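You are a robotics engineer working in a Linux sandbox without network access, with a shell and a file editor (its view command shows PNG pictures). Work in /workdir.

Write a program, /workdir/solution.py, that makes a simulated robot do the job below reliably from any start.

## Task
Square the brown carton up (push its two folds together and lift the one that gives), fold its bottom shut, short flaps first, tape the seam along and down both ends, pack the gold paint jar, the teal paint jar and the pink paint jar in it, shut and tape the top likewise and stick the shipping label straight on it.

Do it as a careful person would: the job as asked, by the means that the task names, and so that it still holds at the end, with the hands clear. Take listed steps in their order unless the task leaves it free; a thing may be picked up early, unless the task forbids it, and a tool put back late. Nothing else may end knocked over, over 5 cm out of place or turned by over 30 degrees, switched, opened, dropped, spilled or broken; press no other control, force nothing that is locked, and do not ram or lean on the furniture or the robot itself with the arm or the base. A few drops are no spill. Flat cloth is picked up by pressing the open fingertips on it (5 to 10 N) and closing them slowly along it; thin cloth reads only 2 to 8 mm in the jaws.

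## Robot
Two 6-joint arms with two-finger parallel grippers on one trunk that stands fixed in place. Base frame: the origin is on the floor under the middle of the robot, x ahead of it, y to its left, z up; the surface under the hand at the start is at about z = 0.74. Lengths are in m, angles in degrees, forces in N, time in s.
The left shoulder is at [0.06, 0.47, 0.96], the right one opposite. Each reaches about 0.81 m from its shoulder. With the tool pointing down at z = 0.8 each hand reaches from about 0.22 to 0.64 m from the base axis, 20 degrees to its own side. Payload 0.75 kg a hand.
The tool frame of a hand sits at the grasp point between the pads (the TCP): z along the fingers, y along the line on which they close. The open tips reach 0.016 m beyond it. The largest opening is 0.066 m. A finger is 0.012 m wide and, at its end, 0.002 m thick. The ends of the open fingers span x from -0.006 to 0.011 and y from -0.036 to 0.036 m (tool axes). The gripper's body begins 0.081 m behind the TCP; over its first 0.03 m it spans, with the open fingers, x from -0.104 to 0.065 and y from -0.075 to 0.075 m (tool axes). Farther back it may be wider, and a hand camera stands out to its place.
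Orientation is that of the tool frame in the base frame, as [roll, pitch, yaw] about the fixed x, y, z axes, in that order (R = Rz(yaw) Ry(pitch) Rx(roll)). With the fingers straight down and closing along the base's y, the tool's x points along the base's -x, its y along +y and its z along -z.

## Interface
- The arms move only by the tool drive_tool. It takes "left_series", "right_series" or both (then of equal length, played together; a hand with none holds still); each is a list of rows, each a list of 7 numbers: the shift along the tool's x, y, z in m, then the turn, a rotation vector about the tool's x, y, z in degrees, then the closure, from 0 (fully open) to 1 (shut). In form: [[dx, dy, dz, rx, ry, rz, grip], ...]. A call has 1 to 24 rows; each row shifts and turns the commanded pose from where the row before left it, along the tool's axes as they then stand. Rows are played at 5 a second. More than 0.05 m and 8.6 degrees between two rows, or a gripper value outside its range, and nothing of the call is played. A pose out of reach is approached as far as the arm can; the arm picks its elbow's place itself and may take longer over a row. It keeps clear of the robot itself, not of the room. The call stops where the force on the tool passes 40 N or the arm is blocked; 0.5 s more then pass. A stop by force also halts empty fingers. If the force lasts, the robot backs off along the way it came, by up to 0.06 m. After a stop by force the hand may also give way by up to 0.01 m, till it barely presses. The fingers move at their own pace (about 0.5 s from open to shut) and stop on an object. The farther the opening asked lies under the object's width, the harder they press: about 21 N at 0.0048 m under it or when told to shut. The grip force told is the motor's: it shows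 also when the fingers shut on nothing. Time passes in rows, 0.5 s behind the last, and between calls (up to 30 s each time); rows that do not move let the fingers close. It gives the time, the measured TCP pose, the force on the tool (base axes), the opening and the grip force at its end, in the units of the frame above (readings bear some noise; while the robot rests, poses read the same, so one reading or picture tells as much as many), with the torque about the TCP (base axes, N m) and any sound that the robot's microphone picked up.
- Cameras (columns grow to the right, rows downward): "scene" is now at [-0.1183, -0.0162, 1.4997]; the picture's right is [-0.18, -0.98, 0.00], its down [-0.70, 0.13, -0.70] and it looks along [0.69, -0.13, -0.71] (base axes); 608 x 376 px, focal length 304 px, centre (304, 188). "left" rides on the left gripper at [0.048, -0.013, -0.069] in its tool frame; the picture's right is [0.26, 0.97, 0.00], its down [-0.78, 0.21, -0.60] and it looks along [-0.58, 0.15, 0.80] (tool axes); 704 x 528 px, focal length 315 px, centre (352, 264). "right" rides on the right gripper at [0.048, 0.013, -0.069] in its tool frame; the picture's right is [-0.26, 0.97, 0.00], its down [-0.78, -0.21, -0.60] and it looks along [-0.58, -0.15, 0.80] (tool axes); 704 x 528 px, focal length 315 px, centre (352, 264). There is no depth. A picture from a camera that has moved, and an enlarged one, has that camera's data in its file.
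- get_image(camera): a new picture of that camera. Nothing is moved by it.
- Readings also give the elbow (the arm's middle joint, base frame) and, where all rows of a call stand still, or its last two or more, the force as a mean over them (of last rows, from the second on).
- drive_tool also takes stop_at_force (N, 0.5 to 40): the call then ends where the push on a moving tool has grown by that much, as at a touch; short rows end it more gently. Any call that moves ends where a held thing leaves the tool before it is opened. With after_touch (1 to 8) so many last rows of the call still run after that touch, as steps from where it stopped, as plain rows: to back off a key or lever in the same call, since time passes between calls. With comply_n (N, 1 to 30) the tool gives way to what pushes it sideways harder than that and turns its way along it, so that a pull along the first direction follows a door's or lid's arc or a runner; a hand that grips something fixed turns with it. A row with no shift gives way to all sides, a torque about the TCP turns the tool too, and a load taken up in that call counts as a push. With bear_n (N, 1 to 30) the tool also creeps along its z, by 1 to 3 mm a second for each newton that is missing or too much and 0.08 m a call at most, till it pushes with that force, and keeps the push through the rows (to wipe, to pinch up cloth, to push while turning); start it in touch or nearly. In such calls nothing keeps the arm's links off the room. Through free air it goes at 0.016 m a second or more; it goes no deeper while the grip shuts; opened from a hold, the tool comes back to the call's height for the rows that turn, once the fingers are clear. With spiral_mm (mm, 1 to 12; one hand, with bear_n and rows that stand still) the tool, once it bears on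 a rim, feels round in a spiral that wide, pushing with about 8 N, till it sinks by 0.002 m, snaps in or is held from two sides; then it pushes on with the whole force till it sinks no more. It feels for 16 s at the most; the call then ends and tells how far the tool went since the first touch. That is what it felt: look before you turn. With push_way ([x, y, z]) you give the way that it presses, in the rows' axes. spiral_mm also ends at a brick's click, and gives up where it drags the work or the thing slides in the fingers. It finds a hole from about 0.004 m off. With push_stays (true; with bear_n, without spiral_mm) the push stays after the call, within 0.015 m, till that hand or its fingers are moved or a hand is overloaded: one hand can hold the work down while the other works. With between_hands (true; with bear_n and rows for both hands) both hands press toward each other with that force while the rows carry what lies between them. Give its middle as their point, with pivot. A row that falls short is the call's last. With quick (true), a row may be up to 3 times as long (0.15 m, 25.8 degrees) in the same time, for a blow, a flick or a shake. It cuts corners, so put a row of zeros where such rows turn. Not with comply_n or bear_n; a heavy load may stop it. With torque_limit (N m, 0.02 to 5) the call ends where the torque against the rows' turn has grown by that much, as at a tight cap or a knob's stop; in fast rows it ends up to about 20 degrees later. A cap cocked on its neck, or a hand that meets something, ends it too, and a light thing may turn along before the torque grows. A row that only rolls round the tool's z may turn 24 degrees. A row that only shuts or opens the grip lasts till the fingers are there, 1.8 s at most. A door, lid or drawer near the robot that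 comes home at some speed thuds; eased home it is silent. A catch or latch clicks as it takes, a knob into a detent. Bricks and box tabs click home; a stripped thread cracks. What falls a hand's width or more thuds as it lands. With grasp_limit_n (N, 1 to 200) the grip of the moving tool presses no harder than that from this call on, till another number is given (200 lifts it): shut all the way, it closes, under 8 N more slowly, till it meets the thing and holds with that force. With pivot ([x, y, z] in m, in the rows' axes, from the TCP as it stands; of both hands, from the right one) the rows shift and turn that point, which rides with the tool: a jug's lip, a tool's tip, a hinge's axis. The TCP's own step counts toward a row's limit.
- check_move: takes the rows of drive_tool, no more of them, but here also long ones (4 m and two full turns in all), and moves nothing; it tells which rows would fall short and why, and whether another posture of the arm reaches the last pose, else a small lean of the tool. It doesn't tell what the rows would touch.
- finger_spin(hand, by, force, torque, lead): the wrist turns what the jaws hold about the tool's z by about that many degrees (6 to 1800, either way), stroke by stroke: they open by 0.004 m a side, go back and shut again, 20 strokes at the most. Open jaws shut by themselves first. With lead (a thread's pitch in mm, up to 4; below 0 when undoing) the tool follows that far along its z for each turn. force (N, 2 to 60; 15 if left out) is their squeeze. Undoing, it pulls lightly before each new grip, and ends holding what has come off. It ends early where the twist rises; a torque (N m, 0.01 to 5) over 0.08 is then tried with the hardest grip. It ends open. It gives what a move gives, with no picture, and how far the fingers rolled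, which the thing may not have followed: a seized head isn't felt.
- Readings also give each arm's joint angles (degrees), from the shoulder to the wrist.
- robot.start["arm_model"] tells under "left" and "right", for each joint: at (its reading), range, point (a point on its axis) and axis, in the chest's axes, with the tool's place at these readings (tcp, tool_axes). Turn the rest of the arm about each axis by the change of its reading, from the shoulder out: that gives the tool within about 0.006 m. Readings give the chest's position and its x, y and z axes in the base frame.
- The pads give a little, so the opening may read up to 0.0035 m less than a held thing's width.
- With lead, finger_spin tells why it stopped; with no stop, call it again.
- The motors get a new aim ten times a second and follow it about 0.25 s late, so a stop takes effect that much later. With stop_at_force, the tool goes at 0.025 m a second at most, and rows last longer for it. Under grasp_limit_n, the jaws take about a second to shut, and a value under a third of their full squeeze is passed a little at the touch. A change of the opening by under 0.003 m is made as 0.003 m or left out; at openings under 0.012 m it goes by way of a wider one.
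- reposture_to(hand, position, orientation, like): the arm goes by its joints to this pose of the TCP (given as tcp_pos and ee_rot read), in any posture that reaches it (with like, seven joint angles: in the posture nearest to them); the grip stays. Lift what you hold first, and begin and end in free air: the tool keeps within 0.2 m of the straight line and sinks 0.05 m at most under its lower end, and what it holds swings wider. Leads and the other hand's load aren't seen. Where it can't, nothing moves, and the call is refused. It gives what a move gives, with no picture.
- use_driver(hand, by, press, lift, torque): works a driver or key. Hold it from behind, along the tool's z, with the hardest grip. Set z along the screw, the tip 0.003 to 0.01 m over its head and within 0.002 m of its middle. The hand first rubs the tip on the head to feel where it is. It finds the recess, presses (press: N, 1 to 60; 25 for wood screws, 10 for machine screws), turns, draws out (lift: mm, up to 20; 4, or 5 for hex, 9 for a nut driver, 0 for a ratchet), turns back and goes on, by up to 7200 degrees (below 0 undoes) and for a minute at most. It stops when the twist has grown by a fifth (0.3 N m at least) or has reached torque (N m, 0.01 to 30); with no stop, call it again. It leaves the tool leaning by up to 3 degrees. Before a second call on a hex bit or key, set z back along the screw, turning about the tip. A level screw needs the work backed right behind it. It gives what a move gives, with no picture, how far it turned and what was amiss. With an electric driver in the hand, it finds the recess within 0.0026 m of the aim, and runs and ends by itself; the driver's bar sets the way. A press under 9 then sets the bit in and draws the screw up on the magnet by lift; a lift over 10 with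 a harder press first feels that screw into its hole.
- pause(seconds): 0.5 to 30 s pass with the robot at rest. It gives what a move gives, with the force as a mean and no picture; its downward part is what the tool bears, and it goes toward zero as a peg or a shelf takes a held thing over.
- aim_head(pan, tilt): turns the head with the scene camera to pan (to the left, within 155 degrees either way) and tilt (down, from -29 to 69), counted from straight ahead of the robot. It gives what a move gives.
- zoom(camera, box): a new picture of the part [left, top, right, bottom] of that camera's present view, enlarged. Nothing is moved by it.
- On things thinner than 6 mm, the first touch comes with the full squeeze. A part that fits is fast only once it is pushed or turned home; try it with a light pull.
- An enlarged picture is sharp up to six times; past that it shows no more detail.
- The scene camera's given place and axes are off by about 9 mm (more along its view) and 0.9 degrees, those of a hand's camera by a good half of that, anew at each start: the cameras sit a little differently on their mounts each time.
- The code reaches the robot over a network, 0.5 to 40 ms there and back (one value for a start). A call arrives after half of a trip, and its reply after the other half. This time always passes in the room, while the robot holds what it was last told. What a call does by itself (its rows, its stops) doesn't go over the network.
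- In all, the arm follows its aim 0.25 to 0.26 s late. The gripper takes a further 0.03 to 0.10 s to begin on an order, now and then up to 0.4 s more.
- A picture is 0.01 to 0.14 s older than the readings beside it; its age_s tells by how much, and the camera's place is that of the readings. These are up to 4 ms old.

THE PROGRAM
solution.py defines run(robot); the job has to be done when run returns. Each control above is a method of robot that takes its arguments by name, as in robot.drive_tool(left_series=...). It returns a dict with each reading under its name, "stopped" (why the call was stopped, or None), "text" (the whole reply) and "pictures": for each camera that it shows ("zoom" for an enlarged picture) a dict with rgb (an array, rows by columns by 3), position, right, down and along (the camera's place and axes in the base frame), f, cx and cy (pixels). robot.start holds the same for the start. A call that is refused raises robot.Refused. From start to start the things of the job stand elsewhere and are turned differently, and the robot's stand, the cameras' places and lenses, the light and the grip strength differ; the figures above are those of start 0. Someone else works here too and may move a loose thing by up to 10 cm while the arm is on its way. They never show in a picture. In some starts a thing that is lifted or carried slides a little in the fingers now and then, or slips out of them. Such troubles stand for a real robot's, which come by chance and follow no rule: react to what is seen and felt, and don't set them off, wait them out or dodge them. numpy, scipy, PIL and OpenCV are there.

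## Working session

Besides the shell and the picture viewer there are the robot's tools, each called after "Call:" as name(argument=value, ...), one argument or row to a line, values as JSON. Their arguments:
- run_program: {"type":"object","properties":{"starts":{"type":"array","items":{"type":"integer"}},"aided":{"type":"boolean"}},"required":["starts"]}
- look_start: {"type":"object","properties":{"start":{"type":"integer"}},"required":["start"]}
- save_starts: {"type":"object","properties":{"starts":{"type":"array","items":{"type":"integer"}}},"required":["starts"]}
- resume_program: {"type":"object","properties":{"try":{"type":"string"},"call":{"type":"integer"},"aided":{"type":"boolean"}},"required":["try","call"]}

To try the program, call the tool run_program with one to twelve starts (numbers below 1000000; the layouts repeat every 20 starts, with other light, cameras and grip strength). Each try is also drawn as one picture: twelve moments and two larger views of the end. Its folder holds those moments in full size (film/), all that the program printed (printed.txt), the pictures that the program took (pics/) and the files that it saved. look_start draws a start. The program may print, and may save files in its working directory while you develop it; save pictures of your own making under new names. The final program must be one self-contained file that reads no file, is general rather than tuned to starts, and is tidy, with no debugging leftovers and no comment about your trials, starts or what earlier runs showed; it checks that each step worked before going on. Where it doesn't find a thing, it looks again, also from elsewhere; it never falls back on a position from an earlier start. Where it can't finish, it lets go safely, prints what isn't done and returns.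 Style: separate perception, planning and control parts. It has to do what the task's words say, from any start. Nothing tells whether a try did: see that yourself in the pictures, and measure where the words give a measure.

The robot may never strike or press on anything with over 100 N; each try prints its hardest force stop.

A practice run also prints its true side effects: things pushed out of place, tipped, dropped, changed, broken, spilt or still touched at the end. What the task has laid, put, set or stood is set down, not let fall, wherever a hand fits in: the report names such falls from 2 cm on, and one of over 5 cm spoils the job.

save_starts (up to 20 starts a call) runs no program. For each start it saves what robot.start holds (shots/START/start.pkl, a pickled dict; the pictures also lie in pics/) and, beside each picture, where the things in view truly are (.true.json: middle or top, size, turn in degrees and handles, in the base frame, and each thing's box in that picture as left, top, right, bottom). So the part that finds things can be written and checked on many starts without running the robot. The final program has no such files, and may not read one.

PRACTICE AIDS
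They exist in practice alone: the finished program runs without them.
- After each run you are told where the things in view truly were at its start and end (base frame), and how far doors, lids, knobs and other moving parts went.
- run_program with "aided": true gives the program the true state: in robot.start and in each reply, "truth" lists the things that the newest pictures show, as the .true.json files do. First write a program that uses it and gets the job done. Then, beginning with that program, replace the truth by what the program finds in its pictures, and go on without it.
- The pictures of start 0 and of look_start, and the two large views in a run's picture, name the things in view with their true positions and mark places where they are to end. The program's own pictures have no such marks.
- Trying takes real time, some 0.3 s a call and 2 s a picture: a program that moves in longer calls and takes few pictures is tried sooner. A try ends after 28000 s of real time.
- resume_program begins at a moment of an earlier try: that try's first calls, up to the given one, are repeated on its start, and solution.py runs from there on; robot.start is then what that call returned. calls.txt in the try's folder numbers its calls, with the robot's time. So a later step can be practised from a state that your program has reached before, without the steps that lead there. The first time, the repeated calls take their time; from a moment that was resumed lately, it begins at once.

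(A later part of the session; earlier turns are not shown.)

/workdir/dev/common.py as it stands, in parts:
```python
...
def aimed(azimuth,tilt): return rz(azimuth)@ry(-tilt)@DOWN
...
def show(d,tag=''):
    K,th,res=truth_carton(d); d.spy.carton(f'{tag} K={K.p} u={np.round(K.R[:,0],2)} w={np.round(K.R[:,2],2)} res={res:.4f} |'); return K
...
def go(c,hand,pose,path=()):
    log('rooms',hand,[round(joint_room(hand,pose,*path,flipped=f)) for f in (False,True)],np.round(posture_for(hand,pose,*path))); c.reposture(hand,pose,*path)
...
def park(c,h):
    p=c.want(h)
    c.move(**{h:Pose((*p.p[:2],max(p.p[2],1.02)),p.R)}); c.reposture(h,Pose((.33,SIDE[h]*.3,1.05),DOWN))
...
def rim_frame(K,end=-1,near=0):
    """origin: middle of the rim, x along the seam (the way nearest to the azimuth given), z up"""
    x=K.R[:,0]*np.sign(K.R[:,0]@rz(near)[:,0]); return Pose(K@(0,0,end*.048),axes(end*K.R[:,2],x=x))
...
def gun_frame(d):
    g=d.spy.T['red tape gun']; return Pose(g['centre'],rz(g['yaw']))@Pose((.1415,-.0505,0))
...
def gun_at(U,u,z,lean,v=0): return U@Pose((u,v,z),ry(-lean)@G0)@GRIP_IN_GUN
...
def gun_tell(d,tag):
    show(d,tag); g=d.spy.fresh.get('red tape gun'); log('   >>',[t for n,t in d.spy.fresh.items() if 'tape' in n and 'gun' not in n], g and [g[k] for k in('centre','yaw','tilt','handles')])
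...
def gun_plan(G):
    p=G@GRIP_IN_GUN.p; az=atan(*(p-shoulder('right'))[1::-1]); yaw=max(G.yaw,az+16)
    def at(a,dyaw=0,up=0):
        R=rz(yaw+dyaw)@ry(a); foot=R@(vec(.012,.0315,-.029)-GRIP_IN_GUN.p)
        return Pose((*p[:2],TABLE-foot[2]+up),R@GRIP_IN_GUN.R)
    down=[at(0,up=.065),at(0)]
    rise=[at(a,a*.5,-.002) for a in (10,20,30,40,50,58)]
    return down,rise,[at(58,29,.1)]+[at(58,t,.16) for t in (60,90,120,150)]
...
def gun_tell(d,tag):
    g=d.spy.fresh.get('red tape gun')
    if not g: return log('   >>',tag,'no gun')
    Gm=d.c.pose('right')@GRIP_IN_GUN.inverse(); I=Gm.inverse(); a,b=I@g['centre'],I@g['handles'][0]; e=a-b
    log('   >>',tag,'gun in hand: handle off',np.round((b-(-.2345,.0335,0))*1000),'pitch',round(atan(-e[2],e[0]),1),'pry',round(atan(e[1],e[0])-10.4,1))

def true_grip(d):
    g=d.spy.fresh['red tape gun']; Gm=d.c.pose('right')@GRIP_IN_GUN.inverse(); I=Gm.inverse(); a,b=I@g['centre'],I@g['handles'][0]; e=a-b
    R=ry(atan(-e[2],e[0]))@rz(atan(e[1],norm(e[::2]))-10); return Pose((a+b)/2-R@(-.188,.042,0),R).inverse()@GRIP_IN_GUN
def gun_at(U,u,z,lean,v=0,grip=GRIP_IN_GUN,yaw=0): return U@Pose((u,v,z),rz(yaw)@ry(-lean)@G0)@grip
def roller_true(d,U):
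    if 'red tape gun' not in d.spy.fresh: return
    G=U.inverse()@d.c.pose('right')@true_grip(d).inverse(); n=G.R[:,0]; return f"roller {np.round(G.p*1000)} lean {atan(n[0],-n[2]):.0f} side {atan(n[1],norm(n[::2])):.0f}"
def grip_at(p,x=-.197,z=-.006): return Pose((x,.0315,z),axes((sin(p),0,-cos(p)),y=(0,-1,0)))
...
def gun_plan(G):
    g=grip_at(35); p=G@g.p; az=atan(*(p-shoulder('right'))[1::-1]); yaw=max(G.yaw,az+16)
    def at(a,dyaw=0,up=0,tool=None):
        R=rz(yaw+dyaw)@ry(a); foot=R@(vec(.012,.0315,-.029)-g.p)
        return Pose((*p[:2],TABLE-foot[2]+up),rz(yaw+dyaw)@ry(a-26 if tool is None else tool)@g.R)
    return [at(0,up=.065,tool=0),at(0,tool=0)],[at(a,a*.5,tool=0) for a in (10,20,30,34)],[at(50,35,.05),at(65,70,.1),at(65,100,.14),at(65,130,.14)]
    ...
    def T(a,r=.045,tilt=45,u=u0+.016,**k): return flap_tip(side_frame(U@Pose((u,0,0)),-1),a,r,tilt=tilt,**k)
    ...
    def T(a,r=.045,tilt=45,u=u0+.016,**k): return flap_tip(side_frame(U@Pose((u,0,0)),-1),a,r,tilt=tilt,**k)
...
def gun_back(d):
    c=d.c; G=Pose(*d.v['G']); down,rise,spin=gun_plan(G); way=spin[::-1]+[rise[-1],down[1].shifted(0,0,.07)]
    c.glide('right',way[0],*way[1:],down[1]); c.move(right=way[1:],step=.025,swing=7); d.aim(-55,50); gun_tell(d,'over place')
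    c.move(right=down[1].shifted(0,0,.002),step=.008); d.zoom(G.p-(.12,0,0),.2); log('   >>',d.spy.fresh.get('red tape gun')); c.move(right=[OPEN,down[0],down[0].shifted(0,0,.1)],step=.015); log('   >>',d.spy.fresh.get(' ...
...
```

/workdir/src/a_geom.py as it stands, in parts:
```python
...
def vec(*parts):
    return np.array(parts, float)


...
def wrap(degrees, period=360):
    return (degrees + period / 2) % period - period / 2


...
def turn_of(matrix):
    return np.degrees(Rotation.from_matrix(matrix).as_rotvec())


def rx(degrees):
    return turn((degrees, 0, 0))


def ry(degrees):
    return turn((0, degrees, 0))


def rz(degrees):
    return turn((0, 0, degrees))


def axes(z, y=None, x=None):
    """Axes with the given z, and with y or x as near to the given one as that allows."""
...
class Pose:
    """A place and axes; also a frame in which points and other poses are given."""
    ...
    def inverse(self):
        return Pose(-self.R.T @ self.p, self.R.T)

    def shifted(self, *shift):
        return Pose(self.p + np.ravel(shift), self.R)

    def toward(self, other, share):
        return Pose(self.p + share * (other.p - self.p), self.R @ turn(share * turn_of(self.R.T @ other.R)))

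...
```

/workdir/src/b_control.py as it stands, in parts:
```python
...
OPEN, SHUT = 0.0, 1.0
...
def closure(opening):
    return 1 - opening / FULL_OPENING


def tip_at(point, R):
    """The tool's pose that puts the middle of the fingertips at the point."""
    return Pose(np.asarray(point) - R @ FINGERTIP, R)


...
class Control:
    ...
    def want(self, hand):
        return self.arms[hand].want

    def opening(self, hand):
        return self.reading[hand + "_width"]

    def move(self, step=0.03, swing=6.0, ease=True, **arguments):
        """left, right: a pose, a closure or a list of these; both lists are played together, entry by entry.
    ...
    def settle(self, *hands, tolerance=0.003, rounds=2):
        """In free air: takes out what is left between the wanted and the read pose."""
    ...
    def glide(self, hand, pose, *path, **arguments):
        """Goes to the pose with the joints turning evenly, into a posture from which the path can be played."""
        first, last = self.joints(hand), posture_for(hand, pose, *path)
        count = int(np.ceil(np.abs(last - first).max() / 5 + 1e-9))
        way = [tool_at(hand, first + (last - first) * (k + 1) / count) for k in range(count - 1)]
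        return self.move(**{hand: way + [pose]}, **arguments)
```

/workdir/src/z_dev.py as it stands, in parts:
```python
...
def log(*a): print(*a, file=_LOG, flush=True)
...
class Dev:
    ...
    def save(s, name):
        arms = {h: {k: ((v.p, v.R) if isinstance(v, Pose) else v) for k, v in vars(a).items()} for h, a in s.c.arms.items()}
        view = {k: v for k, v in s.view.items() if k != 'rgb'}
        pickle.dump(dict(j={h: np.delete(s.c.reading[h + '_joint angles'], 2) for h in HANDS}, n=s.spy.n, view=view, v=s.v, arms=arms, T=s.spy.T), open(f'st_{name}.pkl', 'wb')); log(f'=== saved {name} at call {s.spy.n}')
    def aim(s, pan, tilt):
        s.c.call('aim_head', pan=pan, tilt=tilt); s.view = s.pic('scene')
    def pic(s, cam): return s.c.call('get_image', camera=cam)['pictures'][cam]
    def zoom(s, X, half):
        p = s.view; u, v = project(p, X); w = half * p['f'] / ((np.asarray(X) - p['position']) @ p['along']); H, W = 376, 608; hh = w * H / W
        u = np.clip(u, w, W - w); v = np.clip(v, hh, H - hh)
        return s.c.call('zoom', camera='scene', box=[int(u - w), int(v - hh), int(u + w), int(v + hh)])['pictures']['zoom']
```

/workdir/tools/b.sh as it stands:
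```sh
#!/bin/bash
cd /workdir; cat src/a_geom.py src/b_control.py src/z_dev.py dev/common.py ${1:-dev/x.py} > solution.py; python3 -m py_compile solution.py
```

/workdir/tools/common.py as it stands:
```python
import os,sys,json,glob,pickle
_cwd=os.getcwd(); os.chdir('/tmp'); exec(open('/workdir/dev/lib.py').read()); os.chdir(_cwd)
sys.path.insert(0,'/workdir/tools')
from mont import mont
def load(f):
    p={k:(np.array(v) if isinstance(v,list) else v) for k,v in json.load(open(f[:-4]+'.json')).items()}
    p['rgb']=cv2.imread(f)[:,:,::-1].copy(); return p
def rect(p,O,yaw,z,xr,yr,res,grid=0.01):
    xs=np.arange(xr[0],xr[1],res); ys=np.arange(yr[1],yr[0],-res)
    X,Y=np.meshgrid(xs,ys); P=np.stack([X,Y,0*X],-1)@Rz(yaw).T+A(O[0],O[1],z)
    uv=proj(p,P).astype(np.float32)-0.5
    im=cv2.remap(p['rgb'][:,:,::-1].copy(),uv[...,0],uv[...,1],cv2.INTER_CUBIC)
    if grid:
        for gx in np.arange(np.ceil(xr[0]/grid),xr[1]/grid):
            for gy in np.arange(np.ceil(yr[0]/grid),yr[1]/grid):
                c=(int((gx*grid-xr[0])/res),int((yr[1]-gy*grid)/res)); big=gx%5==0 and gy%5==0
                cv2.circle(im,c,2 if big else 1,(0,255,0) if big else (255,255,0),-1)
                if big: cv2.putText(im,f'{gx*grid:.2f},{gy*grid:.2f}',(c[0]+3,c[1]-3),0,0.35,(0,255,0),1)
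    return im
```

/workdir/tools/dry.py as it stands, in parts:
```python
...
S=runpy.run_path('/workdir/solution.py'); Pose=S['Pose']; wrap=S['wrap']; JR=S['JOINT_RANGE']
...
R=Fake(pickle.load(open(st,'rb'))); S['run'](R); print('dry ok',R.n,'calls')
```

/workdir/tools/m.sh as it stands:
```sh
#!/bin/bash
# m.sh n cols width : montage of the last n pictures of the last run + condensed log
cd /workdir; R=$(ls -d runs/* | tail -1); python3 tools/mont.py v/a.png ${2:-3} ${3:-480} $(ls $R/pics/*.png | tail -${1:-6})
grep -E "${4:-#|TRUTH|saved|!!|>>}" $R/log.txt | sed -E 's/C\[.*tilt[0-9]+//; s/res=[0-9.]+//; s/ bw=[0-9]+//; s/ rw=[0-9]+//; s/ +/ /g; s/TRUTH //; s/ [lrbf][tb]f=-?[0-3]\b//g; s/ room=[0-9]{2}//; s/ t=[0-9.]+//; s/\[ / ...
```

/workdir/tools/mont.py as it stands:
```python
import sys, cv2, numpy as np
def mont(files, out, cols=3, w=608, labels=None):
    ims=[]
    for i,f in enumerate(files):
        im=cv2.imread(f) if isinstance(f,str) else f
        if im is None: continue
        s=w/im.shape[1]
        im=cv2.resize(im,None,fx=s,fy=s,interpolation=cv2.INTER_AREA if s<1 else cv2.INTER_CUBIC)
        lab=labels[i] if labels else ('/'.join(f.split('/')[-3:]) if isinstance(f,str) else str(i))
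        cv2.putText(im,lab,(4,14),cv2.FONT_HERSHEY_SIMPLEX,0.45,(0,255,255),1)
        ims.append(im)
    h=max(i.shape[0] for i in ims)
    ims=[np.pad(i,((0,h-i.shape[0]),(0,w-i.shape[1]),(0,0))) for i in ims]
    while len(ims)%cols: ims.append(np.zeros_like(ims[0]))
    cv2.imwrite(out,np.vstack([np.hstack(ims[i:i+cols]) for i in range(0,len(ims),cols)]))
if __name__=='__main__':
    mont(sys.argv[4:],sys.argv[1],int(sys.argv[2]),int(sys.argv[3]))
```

View /workdir/v/a.png

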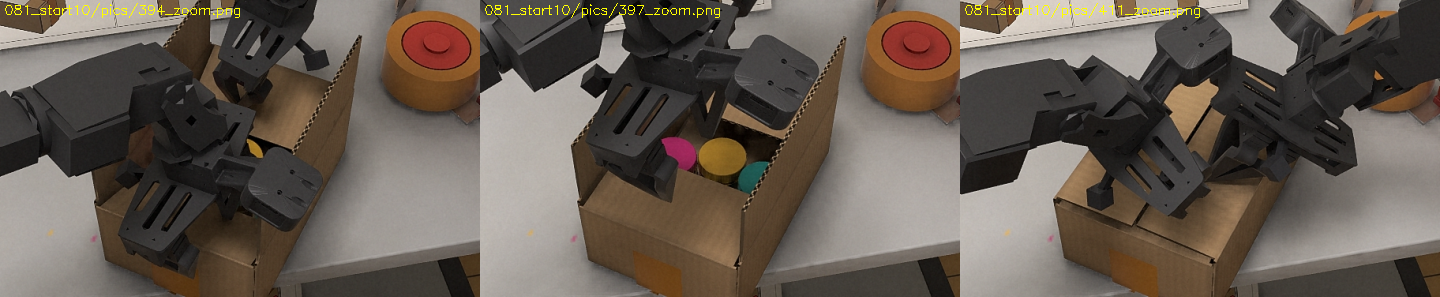

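```bash
cd /workdir
cat >> dev/common.py <<'EOF'
def take_gun(d):
    c=d.c; d.aim(-55,50); G=gun_frame(d); d.v.setdefault('G',(G.p,G.R)); down,rise,spin=gun_plan(G); d.aim(-25,50)
    go(c,'right',Pose(down[0].p+(0,0,.16),aimed(0,10))); c.move(right=OPEN); c.glide('right',down[0].shifted(0,0,.04),*down,*rise)
    c.move(right=down[0].toward(down[1],.15)); c.settle('right'); c.move(right=[down[1],SHUT,SHUT],step=.015)
    c.move(right=rise,step=.015); gun_tell(d,'34'); c.move(right=spin,step=.025,swing=7); gun_tell(d,'spun')
def tape(d,U):
    c=d.c; real=c.reading['text']; g=grip_at(49)
    def tell(n,tag): log('   >>',tag,roller_true(d,U),c.opening('right'),c.sounds[n:]); return len(c.sounds)-n
    def to(*pts,step=.005,z=None,**k):
        n=len(c.sounds); c.move(right=[gun_at(U,*p,grip=g) for p in pts],step=step,swing=3,**k)
        if z is not None: d.zoom(U@(z,0,.0),.14)
        return tell(n,np.round(pts[-1],3))
    c.glide('right',gun_at(U,.17,.03,-10,grip=g),gun_at(U,.15,-.02,-30,grip=g)); d.aim(-15,45); c.settle('right')
    if real: g=true_grip(d); log('   >> grip',np.round(g.p,4),np.round(turn_of(grip_at(49).R.T@g.R)))
    to((.15,-.025,-25),step=.02)
    for u in (.125,.116,.110,.104,.098,.092,.086):
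        if to((u,-.025,-25)): break
    d.pic('left'); to((u,-.01,-25),(.125,0,-25),(.125,.035,-20),(.11,.035,-5),(.105,.035,8),step=.01)
    if real: g=true_grip(d); log('   >> grip',np.round(g.p,4),np.round(turn_of(grip_at(49).R.T@g.R)))
    to((.1,.025,8),(.1,-.004,8)); to((.045,-.004,8))
    RS=U.R@rx(-45)@aimed(0,10); S=lambda z,u=.0,v=.05:tip_at(U@(u,v,z),RS)
    L=c.want('left'); c.move(left=[L.shifted(0,0,.03),SHUT,S(.04,-.04,.08),S(.025,0,.08)],step=.015); show(d,'left up')
    to((-.03,-.004,8)); c.move(left=[S(.02),S(-.010)],step=.006); show(d,'left down')
    to((-.095,-.004,8),z=-.04); show(d)
    to((-.1,.025,8),(-.12,.028,25),(-.138,.025,50),(-.135,.015,68),(-.125,-.004,68),step=.008)
    for u,z,l in ((-.105,.0,70),(-.095,.006,72),(-.085,.012,74),(-.075,.018,76),(-.068,.022,77)):
        if to((u,z,l,(l-70)*.002)): break
    to((u,z-.02,l,(l-70)*.002),z=-.2)
    to((-.13,.0,68),(-.15,.04,40),(-.16,.06,15),step=.01); show(d); to((-.1,.1,0),(.06,.12,-10),step=.02,z=-.0)
    L=c.want('left'); c.move(left=[L.shifted(0,0,.03),L.shifted(0,.15,.1)])
EOF
cat > dev/x.py <<'EOF'
def run(robot):
    d=Dev(robot,'/workdir/runs/081_start10/st_held.pkl'); c=d.c; real=robot.start['text']
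    K=show(d,'start'); U=rim_frame(K,end=1,near=-45)
    take_gun(d); tape(d,U); gun_back(d); park(c,'right'); park(c,'left'); d.aim(5,45); K=show(d,'taped'); d.save('taped')
    p=np.array(d.spy.T['shipping label']['centre']); d.zoom(p,.11); log('   >>',d.spy.T['shipping label'],d.spy.T['label feeder'])
    go(c,'left',Pose(p+(-.12,.06,.05),aimed(-30,60))); d.pic('left')
    go(c,'right',Pose((.4,-.27,.84),aimed(60,75))); d.pic('right')
EOF
tools/b.sh && python3 tools/dry.py; grep -E "rooms|^\[|^ \[" /tmp/dry/log.txt
```

```text
call 34 left room 8 far 0 [ 0.423 -0.064  0.834] [44. 62. 42. 47. 66. -6.]
dry ok 70 calls
rooms right [60, -4] [  7.  -0. 105.  -1.  66.   8.]
rooms left [11, 41] [ 10.  16. 137. -31. -36.  16.]
rooms right [2, 35] [  8.  30. 142. -54. -70.   7.]
```

Call:
resume_program(
  try="081_start10",
  call=348,
  aided=true,
)

```text
start 10: the program ran to its end; ended at 850 s after 64 calls; force stops 0; side effects: none; picture: runs/082_start10/film.png
truly, at the start (base frame, m): brown carton middle [0.402, 0.021, 0.742], turned -88.0 degrees; gold paint jar middle [0.402, 0.213, 0.772], turned -104.0 degrees; brown carton inside top [0.36, 0.02, 0.818], turned -88.0 degrees; teal paint jar middle [0.441, 0.288, 0.772], turned -21.0 degrees; pink paint jar middle [0.544, 0.166, 0.772], turned 41.0 degrees; shipping label middle [0.601, 0.278, 0.815], turned -87.0 degrees; brown carton back bottom flap middle [0.32, -0.131, 0.751], turned to 0.0 degrees (shut 90.0, open 0.0); brown carton back wall middle [0.406, -0.129, 0.751], turned to 178.0 degrees (shut 90.0, open 0.0); brown carton front bottom flap middle [0.316, 0.019, 0.742], turned to 0.0 degrees (shut 90.0, open 0.0); brown carton left bottom flap middle [0.319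, 0.054, 0.748], turned to 0.0 degrees (shut 90.0, open 0.0); brown carton left wall middle [0.401, 0.056, 0.748], turned to 2.0 degrees (shut 90.0, open 0.0); brown carton back top flap middle [0.492, -0.127, 0.751], turned to 0.0 degrees (shut 90.0, open 0.0); brown carton front top flap middle [0.488, 0.023, 0.742], turned to 0.0 degrees (shut 90.0, open 0.0); brown carton left top flap middle [0.484, 0.058, 0.748], turned to 0.0 degrees (shut 90.0, open 0.0); purple t-shirt middle [0.449, 0.453, 0.761], its own corners (two of the hem, then the upper outer ends) [[0.406, 0.445, 0.745], [0.392, 0.472, 0.742], [0.435, 0.408, 0.741], [0.392, 0.527, 0.741]], the middle of its top edge [0.488, 0.442, 0.746], 27% lying open; label feeder middle [0.627, 0.279, 0.777], turned -87.0 degrees
truly, at the end (base frame, m): 
truly, parts that move: brown carton back bottom flap turns from 90 (shut) to 0 (open) degrees: 0 at the start, 0 to 90 on the way, 90 at the end; brown carton back wall turns from 90 (shut) to 0 (open) degrees: 178 at the start, 92 to 178 on the way, 92 at the end; brown carton front bottom flap turns from 90 (shut) to 0 (open) degrees: 0 at the start, 0 to 90.1 on the way, 90 at the end; brown carton left bottom flap turns from 90 (shut) to 0 (open) degrees: 0 at the start, 0 to 89.8 on the way, 89.7 at the end; brown carton left wall turns from 90 (shut) to 0 (open) degrees: 2 at the start, 2 to 88 on the way, 88 at the end; brown carton back top flap turns from 90 (shut) to 0 (open) degrees: 0 at the start, -0.1 to 90.5 on the way, 90.2 at the end; brown carton front top flap turns from 90 (shut) to 0 (open) degrees: 0 at the start, 0 to 90.5 on the way, 90.4 at the end; brown carton left top flap turns from 90 (shut) to 0 (open) degrees: 0 at the start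, -5.4 to 172 on the way, 92.8 at the end
```

```bash
cd /workdir && tools/m.sh 10 4 400 "TRUTH|saved|!!|>>" | cut -c1-330; grep "shipping" $(ls -d runs/* | tail -1)/log.txt
```

```text
 start K=[0.3917 -0.1157 0.79 ] u=[-0.79 0.61 0. ] w=[0. 0. 1.] | bbf=90 btf=88 fbf=90 ftf=85 lbf=90 ltf=93 lw=88 rbf=90 rtf=93
 >> 34 gun in hand: handle off [31. 9. -114.] pitch -14.7 pry -17.4
 >> spun gun in hand: handle off [297. 26. -172.] pitch 127.4 pry -119.2
 >> grip [-0.2072 0.0359 -0.0088] [-1. 0. 1.]
 >> [0.15 -0.025 -25. ] roller [153. -4. -33.] lean -24 side -1 0.0217 []
 >> [0.125 -0.025 -25. ] roller [128. -5. -33.] lean -24 side -1 0.0217 []
 >> [0.116 -0.025 -25. ] roller [128. -4. -34.] lean -23 side -0 0.0217 []
 >> [0.11 -0.025 -25. ] roller [128. -6. -35.] lean -22 side -1 0.022 []
 !! ['heard: rip']
 >> [0.104 -0.025 -25. ] roller [129. -6. -40.] lean -20 side -1 0.0222 ['rip']
 !! ['heard: rip']
 >> [0.105 0.035 8. ] roller [105. 4. 34.] lean 8 side 1 0.0217 ['rip']
 >> grip [-0.2041 0.0368 -0.0081] [-2. 2. 2.]
 !! ['heard: snap, rip']
 >> [0.1 -0.004 8. ] roller [95. 1. 13.] lean 7 side -1 0.0217 ['snap', 'rip']
 !! ['heard: rip, rip']
 >> [0.045 -0.004 8. ] roller [43. -3. 13.] lean 7 side -1 0.0217 ['rip', 'rip']
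 left up K=[0.3916 -0.1155 0.79 ] u=[-0.79 0.61 0. ] w=[0. 0. 1.] | btf=90 ftf=90 ltf=92 lw=88 rtf=93
 !! ['heard: rip, rip']
 >> [-0.03 -0.004 8. ] roller [-35. -1. 13.] lean 7 side -0 0.0217 ['rip', 'rip']
 left down K=[0.3918 -0.1158 0.79 ] u=[-0.79 0.61 -0. ] w=[-0. 0. 1.] | btf=90 ftf=90 ltf=92 lw=88 rtf=93
 !! ['heard: rip, rip']
 >> [-0.095 -0.004 8. ] roller [-104. 2. 13.] lean 6 side -0 0.0217 ['rip', 'rip']
 K=[0.392 -0.1158 0.79 ] u=[-0.79 0.61 0. ] w=[0. 0. 1.] | btf=90 ftf=90 lbf=90 ltf=93 lw=88 rtf=93
 >> [-0.125 -0.004 68. ] roller [-143. -9. -15.] lean 64 side -2 0.0217 []
 >> [-0.105 0. 70. 0. ] roller [-124. -8. -16.] lean 66 side -2 0.0217 []
 >> [-0.095 0.006 72. 0.004] roller [-124. -5. -18.] lean 65 side -1 0.0222 []
 !! ['heard: rip']
 >> [-0.085 0.012 74. 0.008] roller [-124. -4. -26.] lean 62 side -2 0.0235 ['rip']
 !! ['heard: rip']
 >> [-0.085 -0.008 74. 0.008] roller [-124. -2. -45.] lean 62 side -2 0.0235 ['rip']
 !! ['heard: snap']
 >> [-0.16 0.06 15. ] roller [-192. 3. 55.] lean 8 side 1 0.023 ['snap']
 K=[0.393 -0.1178 0.79 ] u=[-0.79 0.61 0. ] w=[0. 0. 1.] | btf=90 ftf=90 lbf=90 ltf=93 lw=88 rtf=93
 >> [0.06 0.12 -10. ] roller [47. 2. 119.] lean -14 side 0 0.0225 []
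 >> over place gun in hand: handle off [97. 184. 362.] pitch 77.1 pry 7.1
 >> {'name': 'red tape gun', 'centre': [0.497, -0.195, 1.081], 'size': [0.307, 0.125, 0.058], 'yaw': 141.0, 'tilt': 91, 'foot_top_z': [0.917, 1.246], 'handles': [[0.501, -0.2, 1.176]]}
 >> {'name': 'red tape gun', 'centre': [0.497, -0.195, 1.081], 'size': [0.307, 0.125, 0.058], 'yaw': 141.0, 'tilt': 91, 'foot_top_z': [0.917, 1.246], 'handles': [[0.501, -0.2, 1.176]]} [0.489 -0.407 0
 taped K=[0.3922 -0.1154 0.79 ] u=[-0.8 0.6 -0. ] w=[0. 0. 1.] | btf=90 ftf=90 ltf=93 lw=88 rtf=93
=== saved taped at call 407
 >> {'name': 'shipping label', 'centre': [0.601, 0.278, 0.815], 'size': [0.076, 0.114, 0.0], 'yaw': -87.0, 'tilt': 0, 'foot_top_z': [0.814, 0.816]} {'name': 'label feeder', 'centre': [0.627, 0.279, 0.
   >> {'name': 'shipping label', 'centre': [0.601, 0.278, 0.815], 'size': [0.076, 0.114, 0.0], 'yaw': -87.0, 'tilt': 0, 'foot_top_z': [0.814, 0.816]} {'name': 'label feeder', 'centre': [0.627, 0.279, 0.777], 'size': [0.12, 0.118, 0.075], 'yaw': -87.0, 'tilt': 0, 'foot_top_z': [0.74, 0.815]}
```

View /workdir/v/a.png

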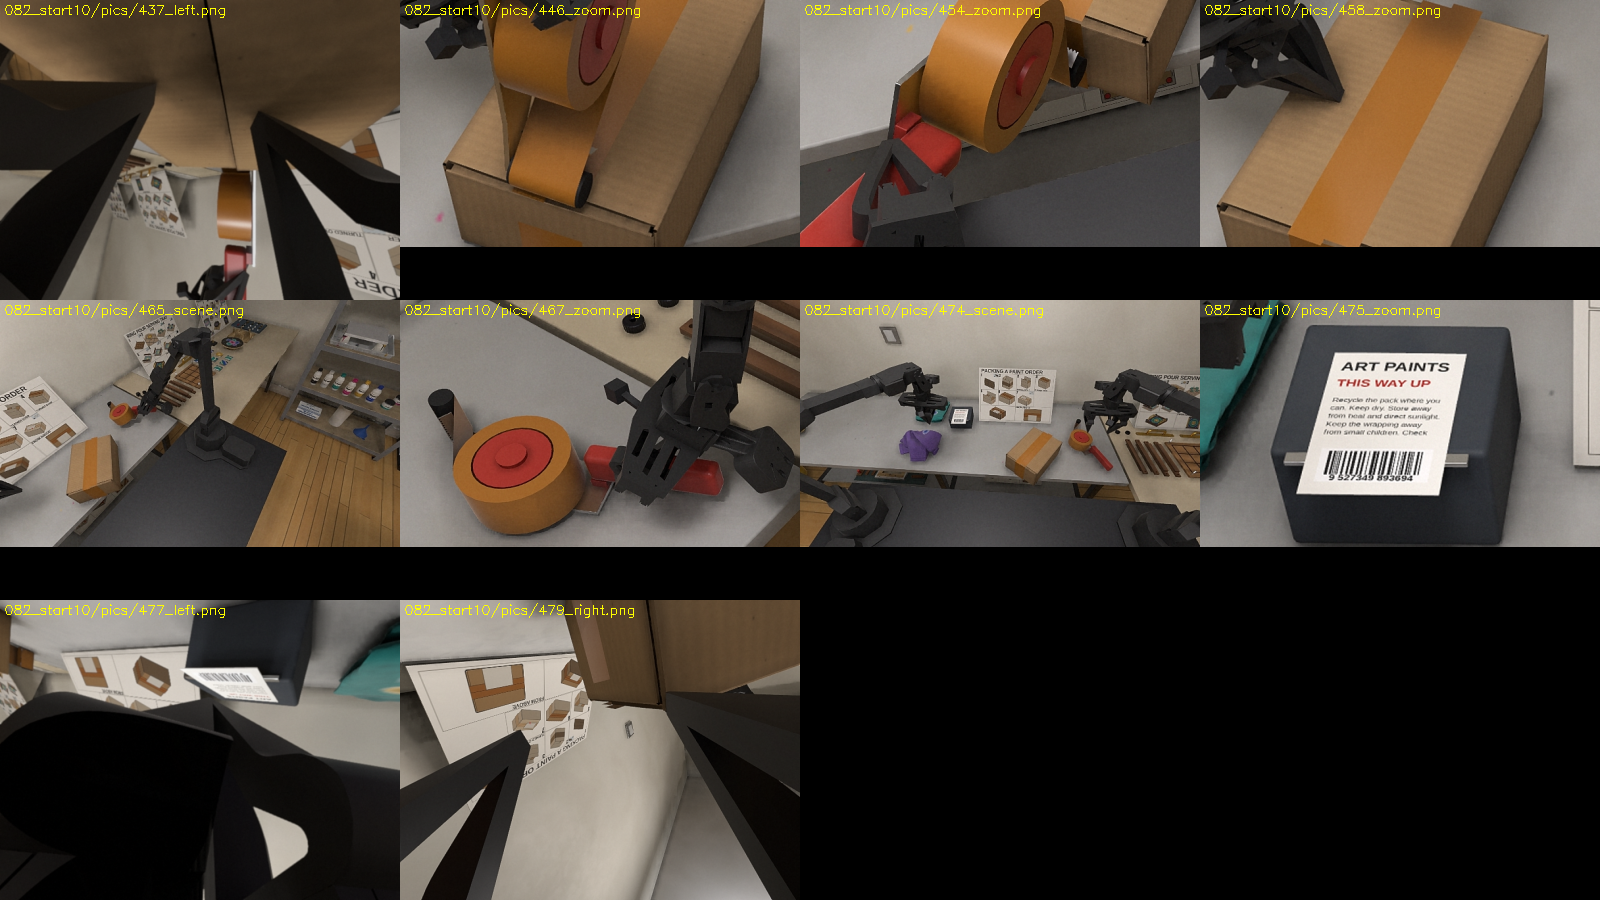

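```bash
cd /workdir && python3 -c "
from PIL import Image
R='runs/082_start10/pics/'
a=Image.open(R+'479_right.png').rotate(180).crop((100,250,560,528)).resize((920,556));b=Image.open(R+'458_zoom.png');print(b.size);b=b.crop((b.size[0]*4//10,0,b.size[0]*9//10,b.size[1]*4//10)).resize((700,346))
im=Image.new('RGB',(1620,556));im.paste(a,(0,0));im.paste(b,(920,0));im.save('v/a.png')"
```

```text
(608, 376)
```

View /workdir/v/a.png

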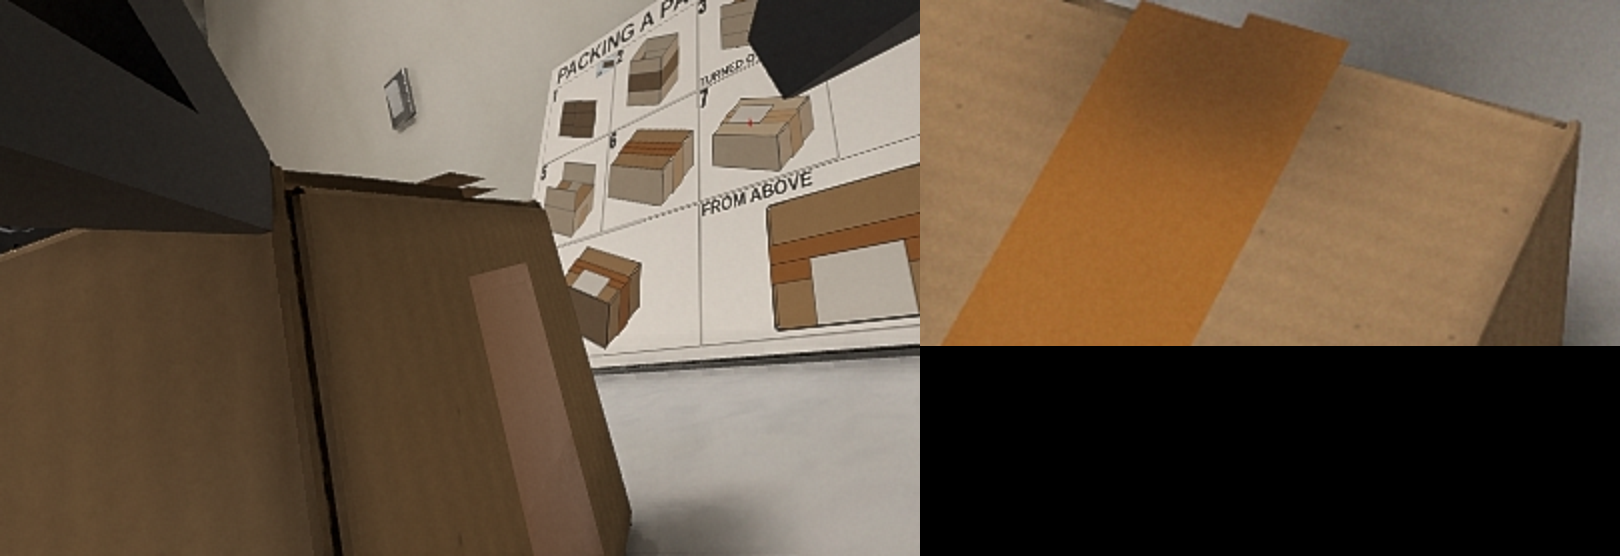

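```bash
cd /workdir
python3 -c "
from PIL import Image
im=Image.open('runs/081_start10/film.png');print(im.size);w,h=im.size;im.crop((0,int(h*.56),w,h)).save('v/a.png')"; ls runs/081_start10/film; grep -h -o '"name": "[^"]*"' shots/10/pics/*.true.json | sort | uniq -c; python3 - <<'EOF'
import json,glob
for f in glob.glob('/workdir/shots/10/pics/*scene*.true.json'):
    d=json.load(open(f))
    for t in (d if isinstance(d,list) else d.get('things',d)):
        if 'label' in str(t) or 'inside' in str(t): print(t)
EOF
```

```text
(1280, 1000)
00_528s.png
01_556s.png
02_556s.png
03_588s.png
04_588s.png
05_623s.png
06_623s.png
07_659s.png
08_659s.png
09_695s.png
10_695s.png
11_714s.png
      3 "name": "brown carton back bottom flap"
      3 "name": "brown carton back top flap"
      3 "name": "brown carton back wall"
      3 "name": "brown carton front bottom flap"
      3 "name": "brown carton front top flap"
      3 "name": "brown carton inside"
      3 "name": "brown carton left bottom flap"
      3 "name": "brown carton left top flap"
      3 "name": "brown carton left wall"
      3 "name": "brown carton"
      3 "name": "gold paint jar"
      3 "name": "label feeder"
      3 "name": "pink paint jar"
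      3 "name": "purple t-shirt"
      3 "name": "shipping label"
      3 "name": "teal paint jar"
{'name': 'brown carton inside', 'top': [0.36, 0.02, 0.818], 'size': [0.208, 0.138], 'yaw': -88.0}
{'name': 'shipping label', 'centre': [0.601, 0.278, 0.815], 'size': [0.076, 0.114, 0.0], 'yaw': -87.0, 'tilt': 0, 'foot_top_z': [0.814, 0.816], 'box': [223, 163, 249, 185]}
{'name': 'label feeder', 'centre': [0.627, 0.279, 0.777], 'size': [0.12, 0.118, 0.075], 'yaw': -87.0, 'tilt': 0, 'foot_top_z': [0.74, 0.815], 'box': [219, 159, 258, 193]}
```

View /workdir/v/a.png

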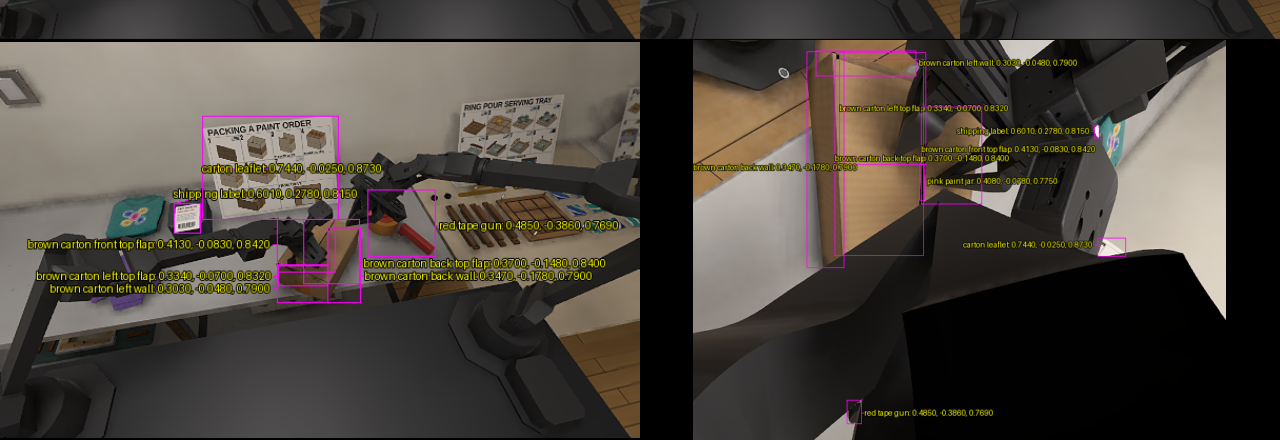

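```bash
cd /workdir && cat >> dev/common.py <<'EOF'
def label_frame(d):
    t=d.spy.T['shipping label']; return Pose(t['centre'],rz(t['yaw']+90))
def label_grip(L,az=0,tilt=15,x=-.043,y=0,flip=1,back=0,up=0):
    R=rz(az)@ry(tilt)@axes((1,0,0),y=(0,0,flip)); return L@Pose(vec(x,y,up)-R@(.002,0,.016+back),R)
def label_tell(d,tag): t=d.spy.fresh.get('shipping label'); log('   >>',tag,t and [t[k] for k in('centre','yaw','tilt','foot_top_z')],d.c.opening('left'))
EOF
cat > dev/x.py <<'EOF'
def run(robot):
    d=Dev(robot,'/workdir/runs/082_start10/st_taped.pkl'); c=d.c; real=robot.start['text']
    d.aim(5,45); L=label_frame(d); G=lambda **k:label_grip(L,flip=1,x=-.04,**k)
    go(c,'left',G(back=.06,up=.05),[G()]); c.move(left=[closure(.035),G(back=.04)]); c.settle('left'); d.pic('left')
    c.move(left=G(),step=.008); label_tell(d,'in'); d.zoom(L.p,.13); c.move(left=[SHUT,SHUT]); label_tell(d,'shut'); d.zoom(L.p,.13); d.save('pinched')
    for b,u in ((.0,.008),(.01,.015),(.03,.02),(.06,.03),(.11,.05)):
        c.move(left=G().shifted(L.R@vec(-b,0,u)),step=.005); label_tell(d,(b,u))
        if b in(.01,.06): d.zoom(L.p,.15)
    d.zoom(L.p-(.1,0,-.05),.15); d.pic('left'); d.save('label')
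EOF
tools/b.sh && python3 tools/dry.py; grep -E "rooms|^\[|^ \[" /tmp/dry/log.txt
```

```text
dry ok 20 calls
rooms left [29, 29] [  42.   25.  128.   54.  -58. -112.]
```

Call:
resume_program(
  try="082_start10",
  call=407,
  aided=true,
)

```text
start 10: the program ran to its end; ended at 862 s after 19 calls; force stops 0; side effects: order label is still touched; picture: runs/083_start10/film.png
truly, at the start (base frame, m): brown carton middle [0.402, 0.021, 0.742], turned -88.0 degrees; gold paint jar middle [0.402, 0.213, 0.772], turned -104.0 degrees; brown carton inside top [0.36, 0.02, 0.818], turned -88.0 degrees; teal paint jar middle [0.441, 0.288, 0.772], turned -21.0 degrees; pink paint jar middle [0.544, 0.166, 0.772], turned 41.0 degrees; shipping label middle [0.601, 0.278, 0.815], turned -87.0 degrees; brown carton back bottom flap middle [0.32, -0.131, 0.751], turned to 0.0 degrees (shut 90.0, open 0.0); brown carton back wall middle [0.406, -0.129, 0.751], turned to 178.0 degrees (shut 90.0, open 0.0); brown carton front bottom flap middle [0.316, 0.019, 0.742], turned to 0.0 degrees (shut 90.0, open 0.0); brown carton left bottom flap middle [0.319, 0.054, 0.748], turned to 0.0 degrees (shut 90.0, open 0.0); brown carton left wall middle [0.401, 0.056, 0.748], turned to 2.0 degrees (shut 90.0, open 0.0); brown carton back top flap middle [0.492, -0.127, 0.751], turned to 0.0 degrees (shut 90.0, open 0.0); brown carton front top flap middle [0.488, 0.023, 0.742], turned to 0.0 degrees (shut 90.0, open 0.0); brown carton left top flap middle [0.484, 0.058, 0.748], turned to 0.0 degrees (shut 90.0, open 0.0); purple t-shirt middle [0.449, 0.453, 0.761], its own corners (two of the hem, then the upper outer ends) [[0.406, 0.445, 0.745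], [0.392, 0.472, 0.742], [0.435, 0.408, 0.741], [0.392, 0.527, 0.741]], the middle of its top edge [0.488, 0.442, 0.746], 27% lying open; label feeder middle [0.627, 0.279, 0.777], turned -87.0 degrees
truly, at the end (base frame, m): shipping label middle [0.485, 0.272, 0.848], turned -85.0 degrees; label feeder middle [0.627, 0.279, 0.777], turned -87.0 degrees; purple t-shirt middle [0.449, 0.453, 0.761], its own corners (two of the hem, then the upper outer ends) [[0.406, 0.445, 0.745], [0.392, 0.472, 0.742], [0.435, 0.408, 0.741], [0.392, 0.527, 0.741]], the middle of its top edge [0.488, 0.442, 0.746], 27% lying open; brown carton back top flap middle [0.371, -0.148, 0.838], turned to 90.2 degrees (shut 90.0, open 0.0); brown carton right top flap middle [0.45, -0.161, 0.832], turned to 93.0 degrees (shut 90.0, open 0.0); brown carton back wall middle [0.348, -0.178, 0.79], turned to 92.0 degrees (shut 90.0, open 0.0); brown carton front top flap middle [0.413, -0.083, 0.838], turned to 90.4 degrees (shut 90.0, open 0.0); brown carton left top flap middle [0.334, -0.07, 0.832], turned to 92.8 degrees (shut 90.0, open 0.0); brown carton right wall middle [0.482, -0.183, 0.79], turned to 88.0 degrees (shut 90.0, open 0.0); brown carton left wall middle [0.303, -0.048, 0.79], turned to 88.0 degrees (shut 90.0, open 0.0); red tape gun middle [0.484, -0.387, 0.769], turned 23.0 degrees; folded teal t-shirt middle [0.7, 0.471, 0.77], turned -89.0 degrees; folded teal t-shirt middle [0.706, 0.477, 0.75], turned -91.0 degrees; carton leaflet middle [0.744, -0.025, 0.873], turned -89.0 degrees
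truly, parts that move: brown carton back bottom flap turns from 90 (shut) to 0 (open) degrees: 0 at the start, 0 to 0 on the way, 0 at the end; brown carton back wall turns from 90 (shut) to 0 (open) degrees: 178 at the start, 92 to 178 on the way, 92 at the end; brown carton front bottom flap turns from 90 (shut) to 0 (open) degrees: 0 at the start, 0 to 0 on the way, 0 at the end; brown carton left bottom flap turns from 90 (shut) to 0 (open) degrees: 0 at the start, 0 to 0 on the way, 0 at the end; brown carton left wall turns from 90 (shut) to 0 (open) degrees: 2 at the start, 2 to 88 on the way, 88 at the end; brown carton back top flap turns from 90 (shut) to 0 (open) degrees: 0 at the start, 0 to 90.4 on the way, 90.2 at the end; brown carton front top flap turns from 90 (shut) to 0 (open) degrees: 0 at the start, 0 to 90.5 on the way, 90.4 at the end; brown carton left top flap turns from 90 (shut) to 0 (open) degrees: 0 at the start, 0 to 92.8 on the way, 92.8 at the end
```

```bash
cd /workdir && tools/m.sh 7 4 400
```

```text
#411 l e=[3 -3 2] r=[0 -1 0] F=[-5 4 7] w=0.035
#412 l e=[0 1 -1] r=[0 0 0] F=[4 -3 -5] w=0.035
#414 l e=[0 1 1] r=[0 0 0] F=[-7 3 5] w=0.035
 >> in [[0.601, 0.278, 0.815], -87.0, 0, [0.814, 0.816]] 0.035
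#416 l e=[1 0 -1] r=[0 0 0] F=[-5 2 5] w=0.0
 >> shut [[0.601, 0.278, 0.82], -87.0, 2, [0.815, 0.826]] 0.0
=== saved pinched at call 417
#418 l e=[-1 3 -3] r=[0 0 0] F=[5 -5 -9] w=0.0
 >> (0.0, 0.008) [[0.6, 0.281, 0.824], -86.0, 10, [0.815, 0.832]] 0.0
#419 l e=[-1 1 -3] r=[0 0 0] F=[6 -4 -9] w=0.0
 >> (0.01, 0.015) [[0.589, 0.279, 0.827], -86.0, 14, [0.815, 0.84]] 0.0
#421 l e=[-1 2 -3] r=[0 0 0] F=[6 -4 -8] w=0.0
 >> (0.03, 0.02) [[0.569, 0.278, 0.83], -86.0, 17, [0.815, 0.844]] 0.0
#422 l e=[0 1 -3] r=[0 0 0] F=[6 -4 -9] w=0.0
 >> (0.06, 0.03) [[0.538, 0.275, 0.835], -86.0, 22, [0.815, 0.854]] 0.0
#424 l e=[0 2 -3] r=[0 0 0] F=[5 -4 -9] w=0.0
 >> (0.11, 0.05) [[0.485, 0.272, 0.848], -85.0, 29, [0.821, 0.875]] 0.0
=== saved label at call 426
```

View /workdir/v/a.png

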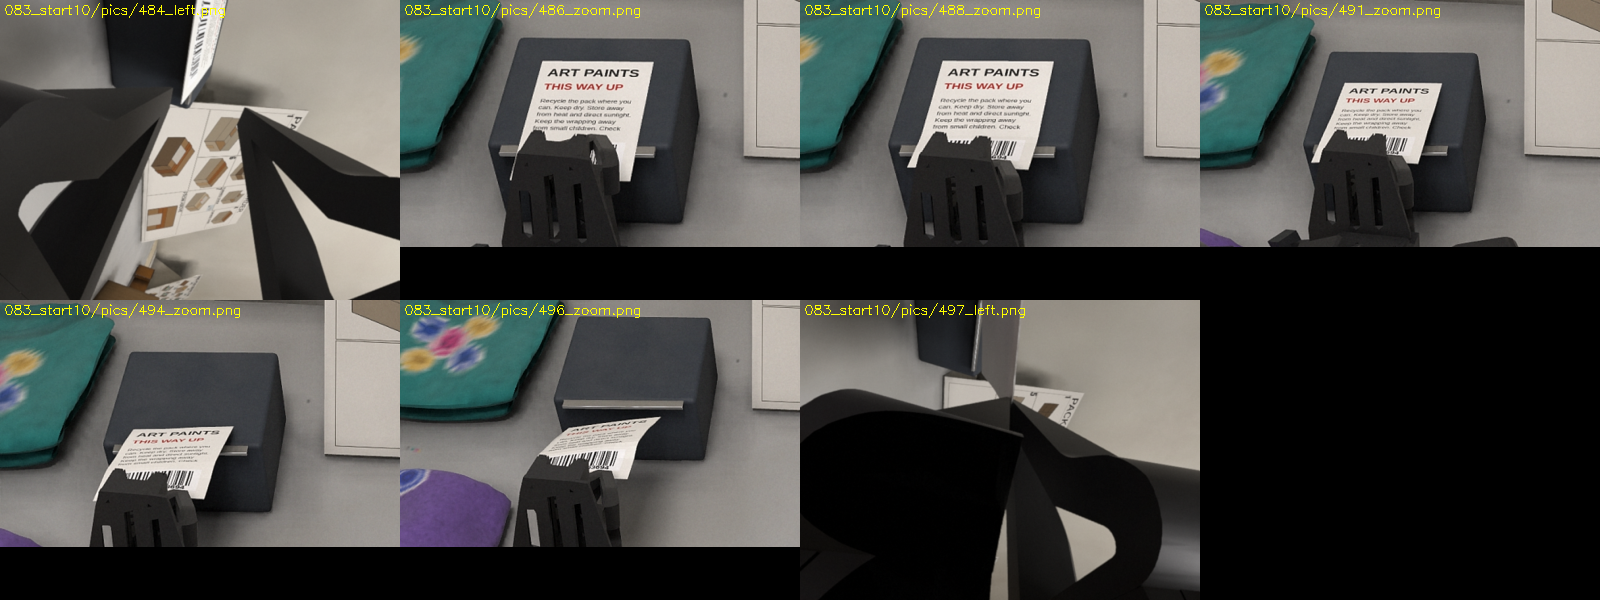

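```bash
cd /workdir
cat > dev/x.py <<'EOF'
def run(robot):
    d=Dev(robot,'/workdir/runs/083_start10/st_label.pkl'); c=d.c; real=robot.start['text']
    d.aim(-10,48); K=show(d); U=rim_frame(K,end=1,near=-45); L=U@Pose((0,.031,.002)); G=lambda fwd,up,tilt=20:label_grip(L,flip=1,x=-.04+fwd,up=up,tilt=tilt)
    def tell(tag):
        t=d.spy.fresh.get('shipping label'); log('   >>',tag,t and (np.round(1000*(L.inverse()@t['centre'])),round(wrap(t['yaw']+90-L.yaw)),t['tilt'],t['foot_top_z']),c.opening('left'),c.sounds)
    c.move(left=c.want('left').shifted(0,0,.06)); c.glide('left',G(.015,.09,15),G(0,.004)); c.settle('left'); tell('over'); d.zoom(U.p,.2); d.save('over')
    for f,u in ((.014,.06),(.012,.05),(.008,.04),(.004,.028),(.001,.015),(0,.005)):
        c.move(left=G(f,u,20-u*80),step=.005); tell((f,u))
    d.zoom(U.p,.16); d.save('laid')
    P=lambda u,v,z:tip_at(L@(u,v,z),U.R@rz(135)@aimed(0,25))
    go(c,'right',P(.035,0,.05)); c.move(right=[SHUT,P(.035,0,.015)]); c.move(right=P(.035,0,-.006),step=.005); tell('pressed'); d.zoom(U.p,.16)
    c.move(left=closure(.012)); tell('opened'); c.move(left=G(-.012,.008),step=.004); tell('back 12'); c.move(left=G(-.04,.012),step=.005); tell('back 40'); d.zoom(U.p,.16)
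    c.move(left=[G(-.08,.05),G(-.1,.12)]); c.move(right=[P(0,0,-.006),P(-.05,0,-.006)],step=.008); tell('wiped'); c.move(right=P(-.05,-.05,.1)); park(c,'right'); tell('end'); d.zoom(U.p,.16)
EOF
tools/b.sh && python3 tools/dry.py; grep -E "rooms|^\[|^ \[" /tmp/dry/log.txt
```

```text
dry ok 28 calls
rooms right [41, 21] [ 35.  29.  83.  26.  60. -75.]
```

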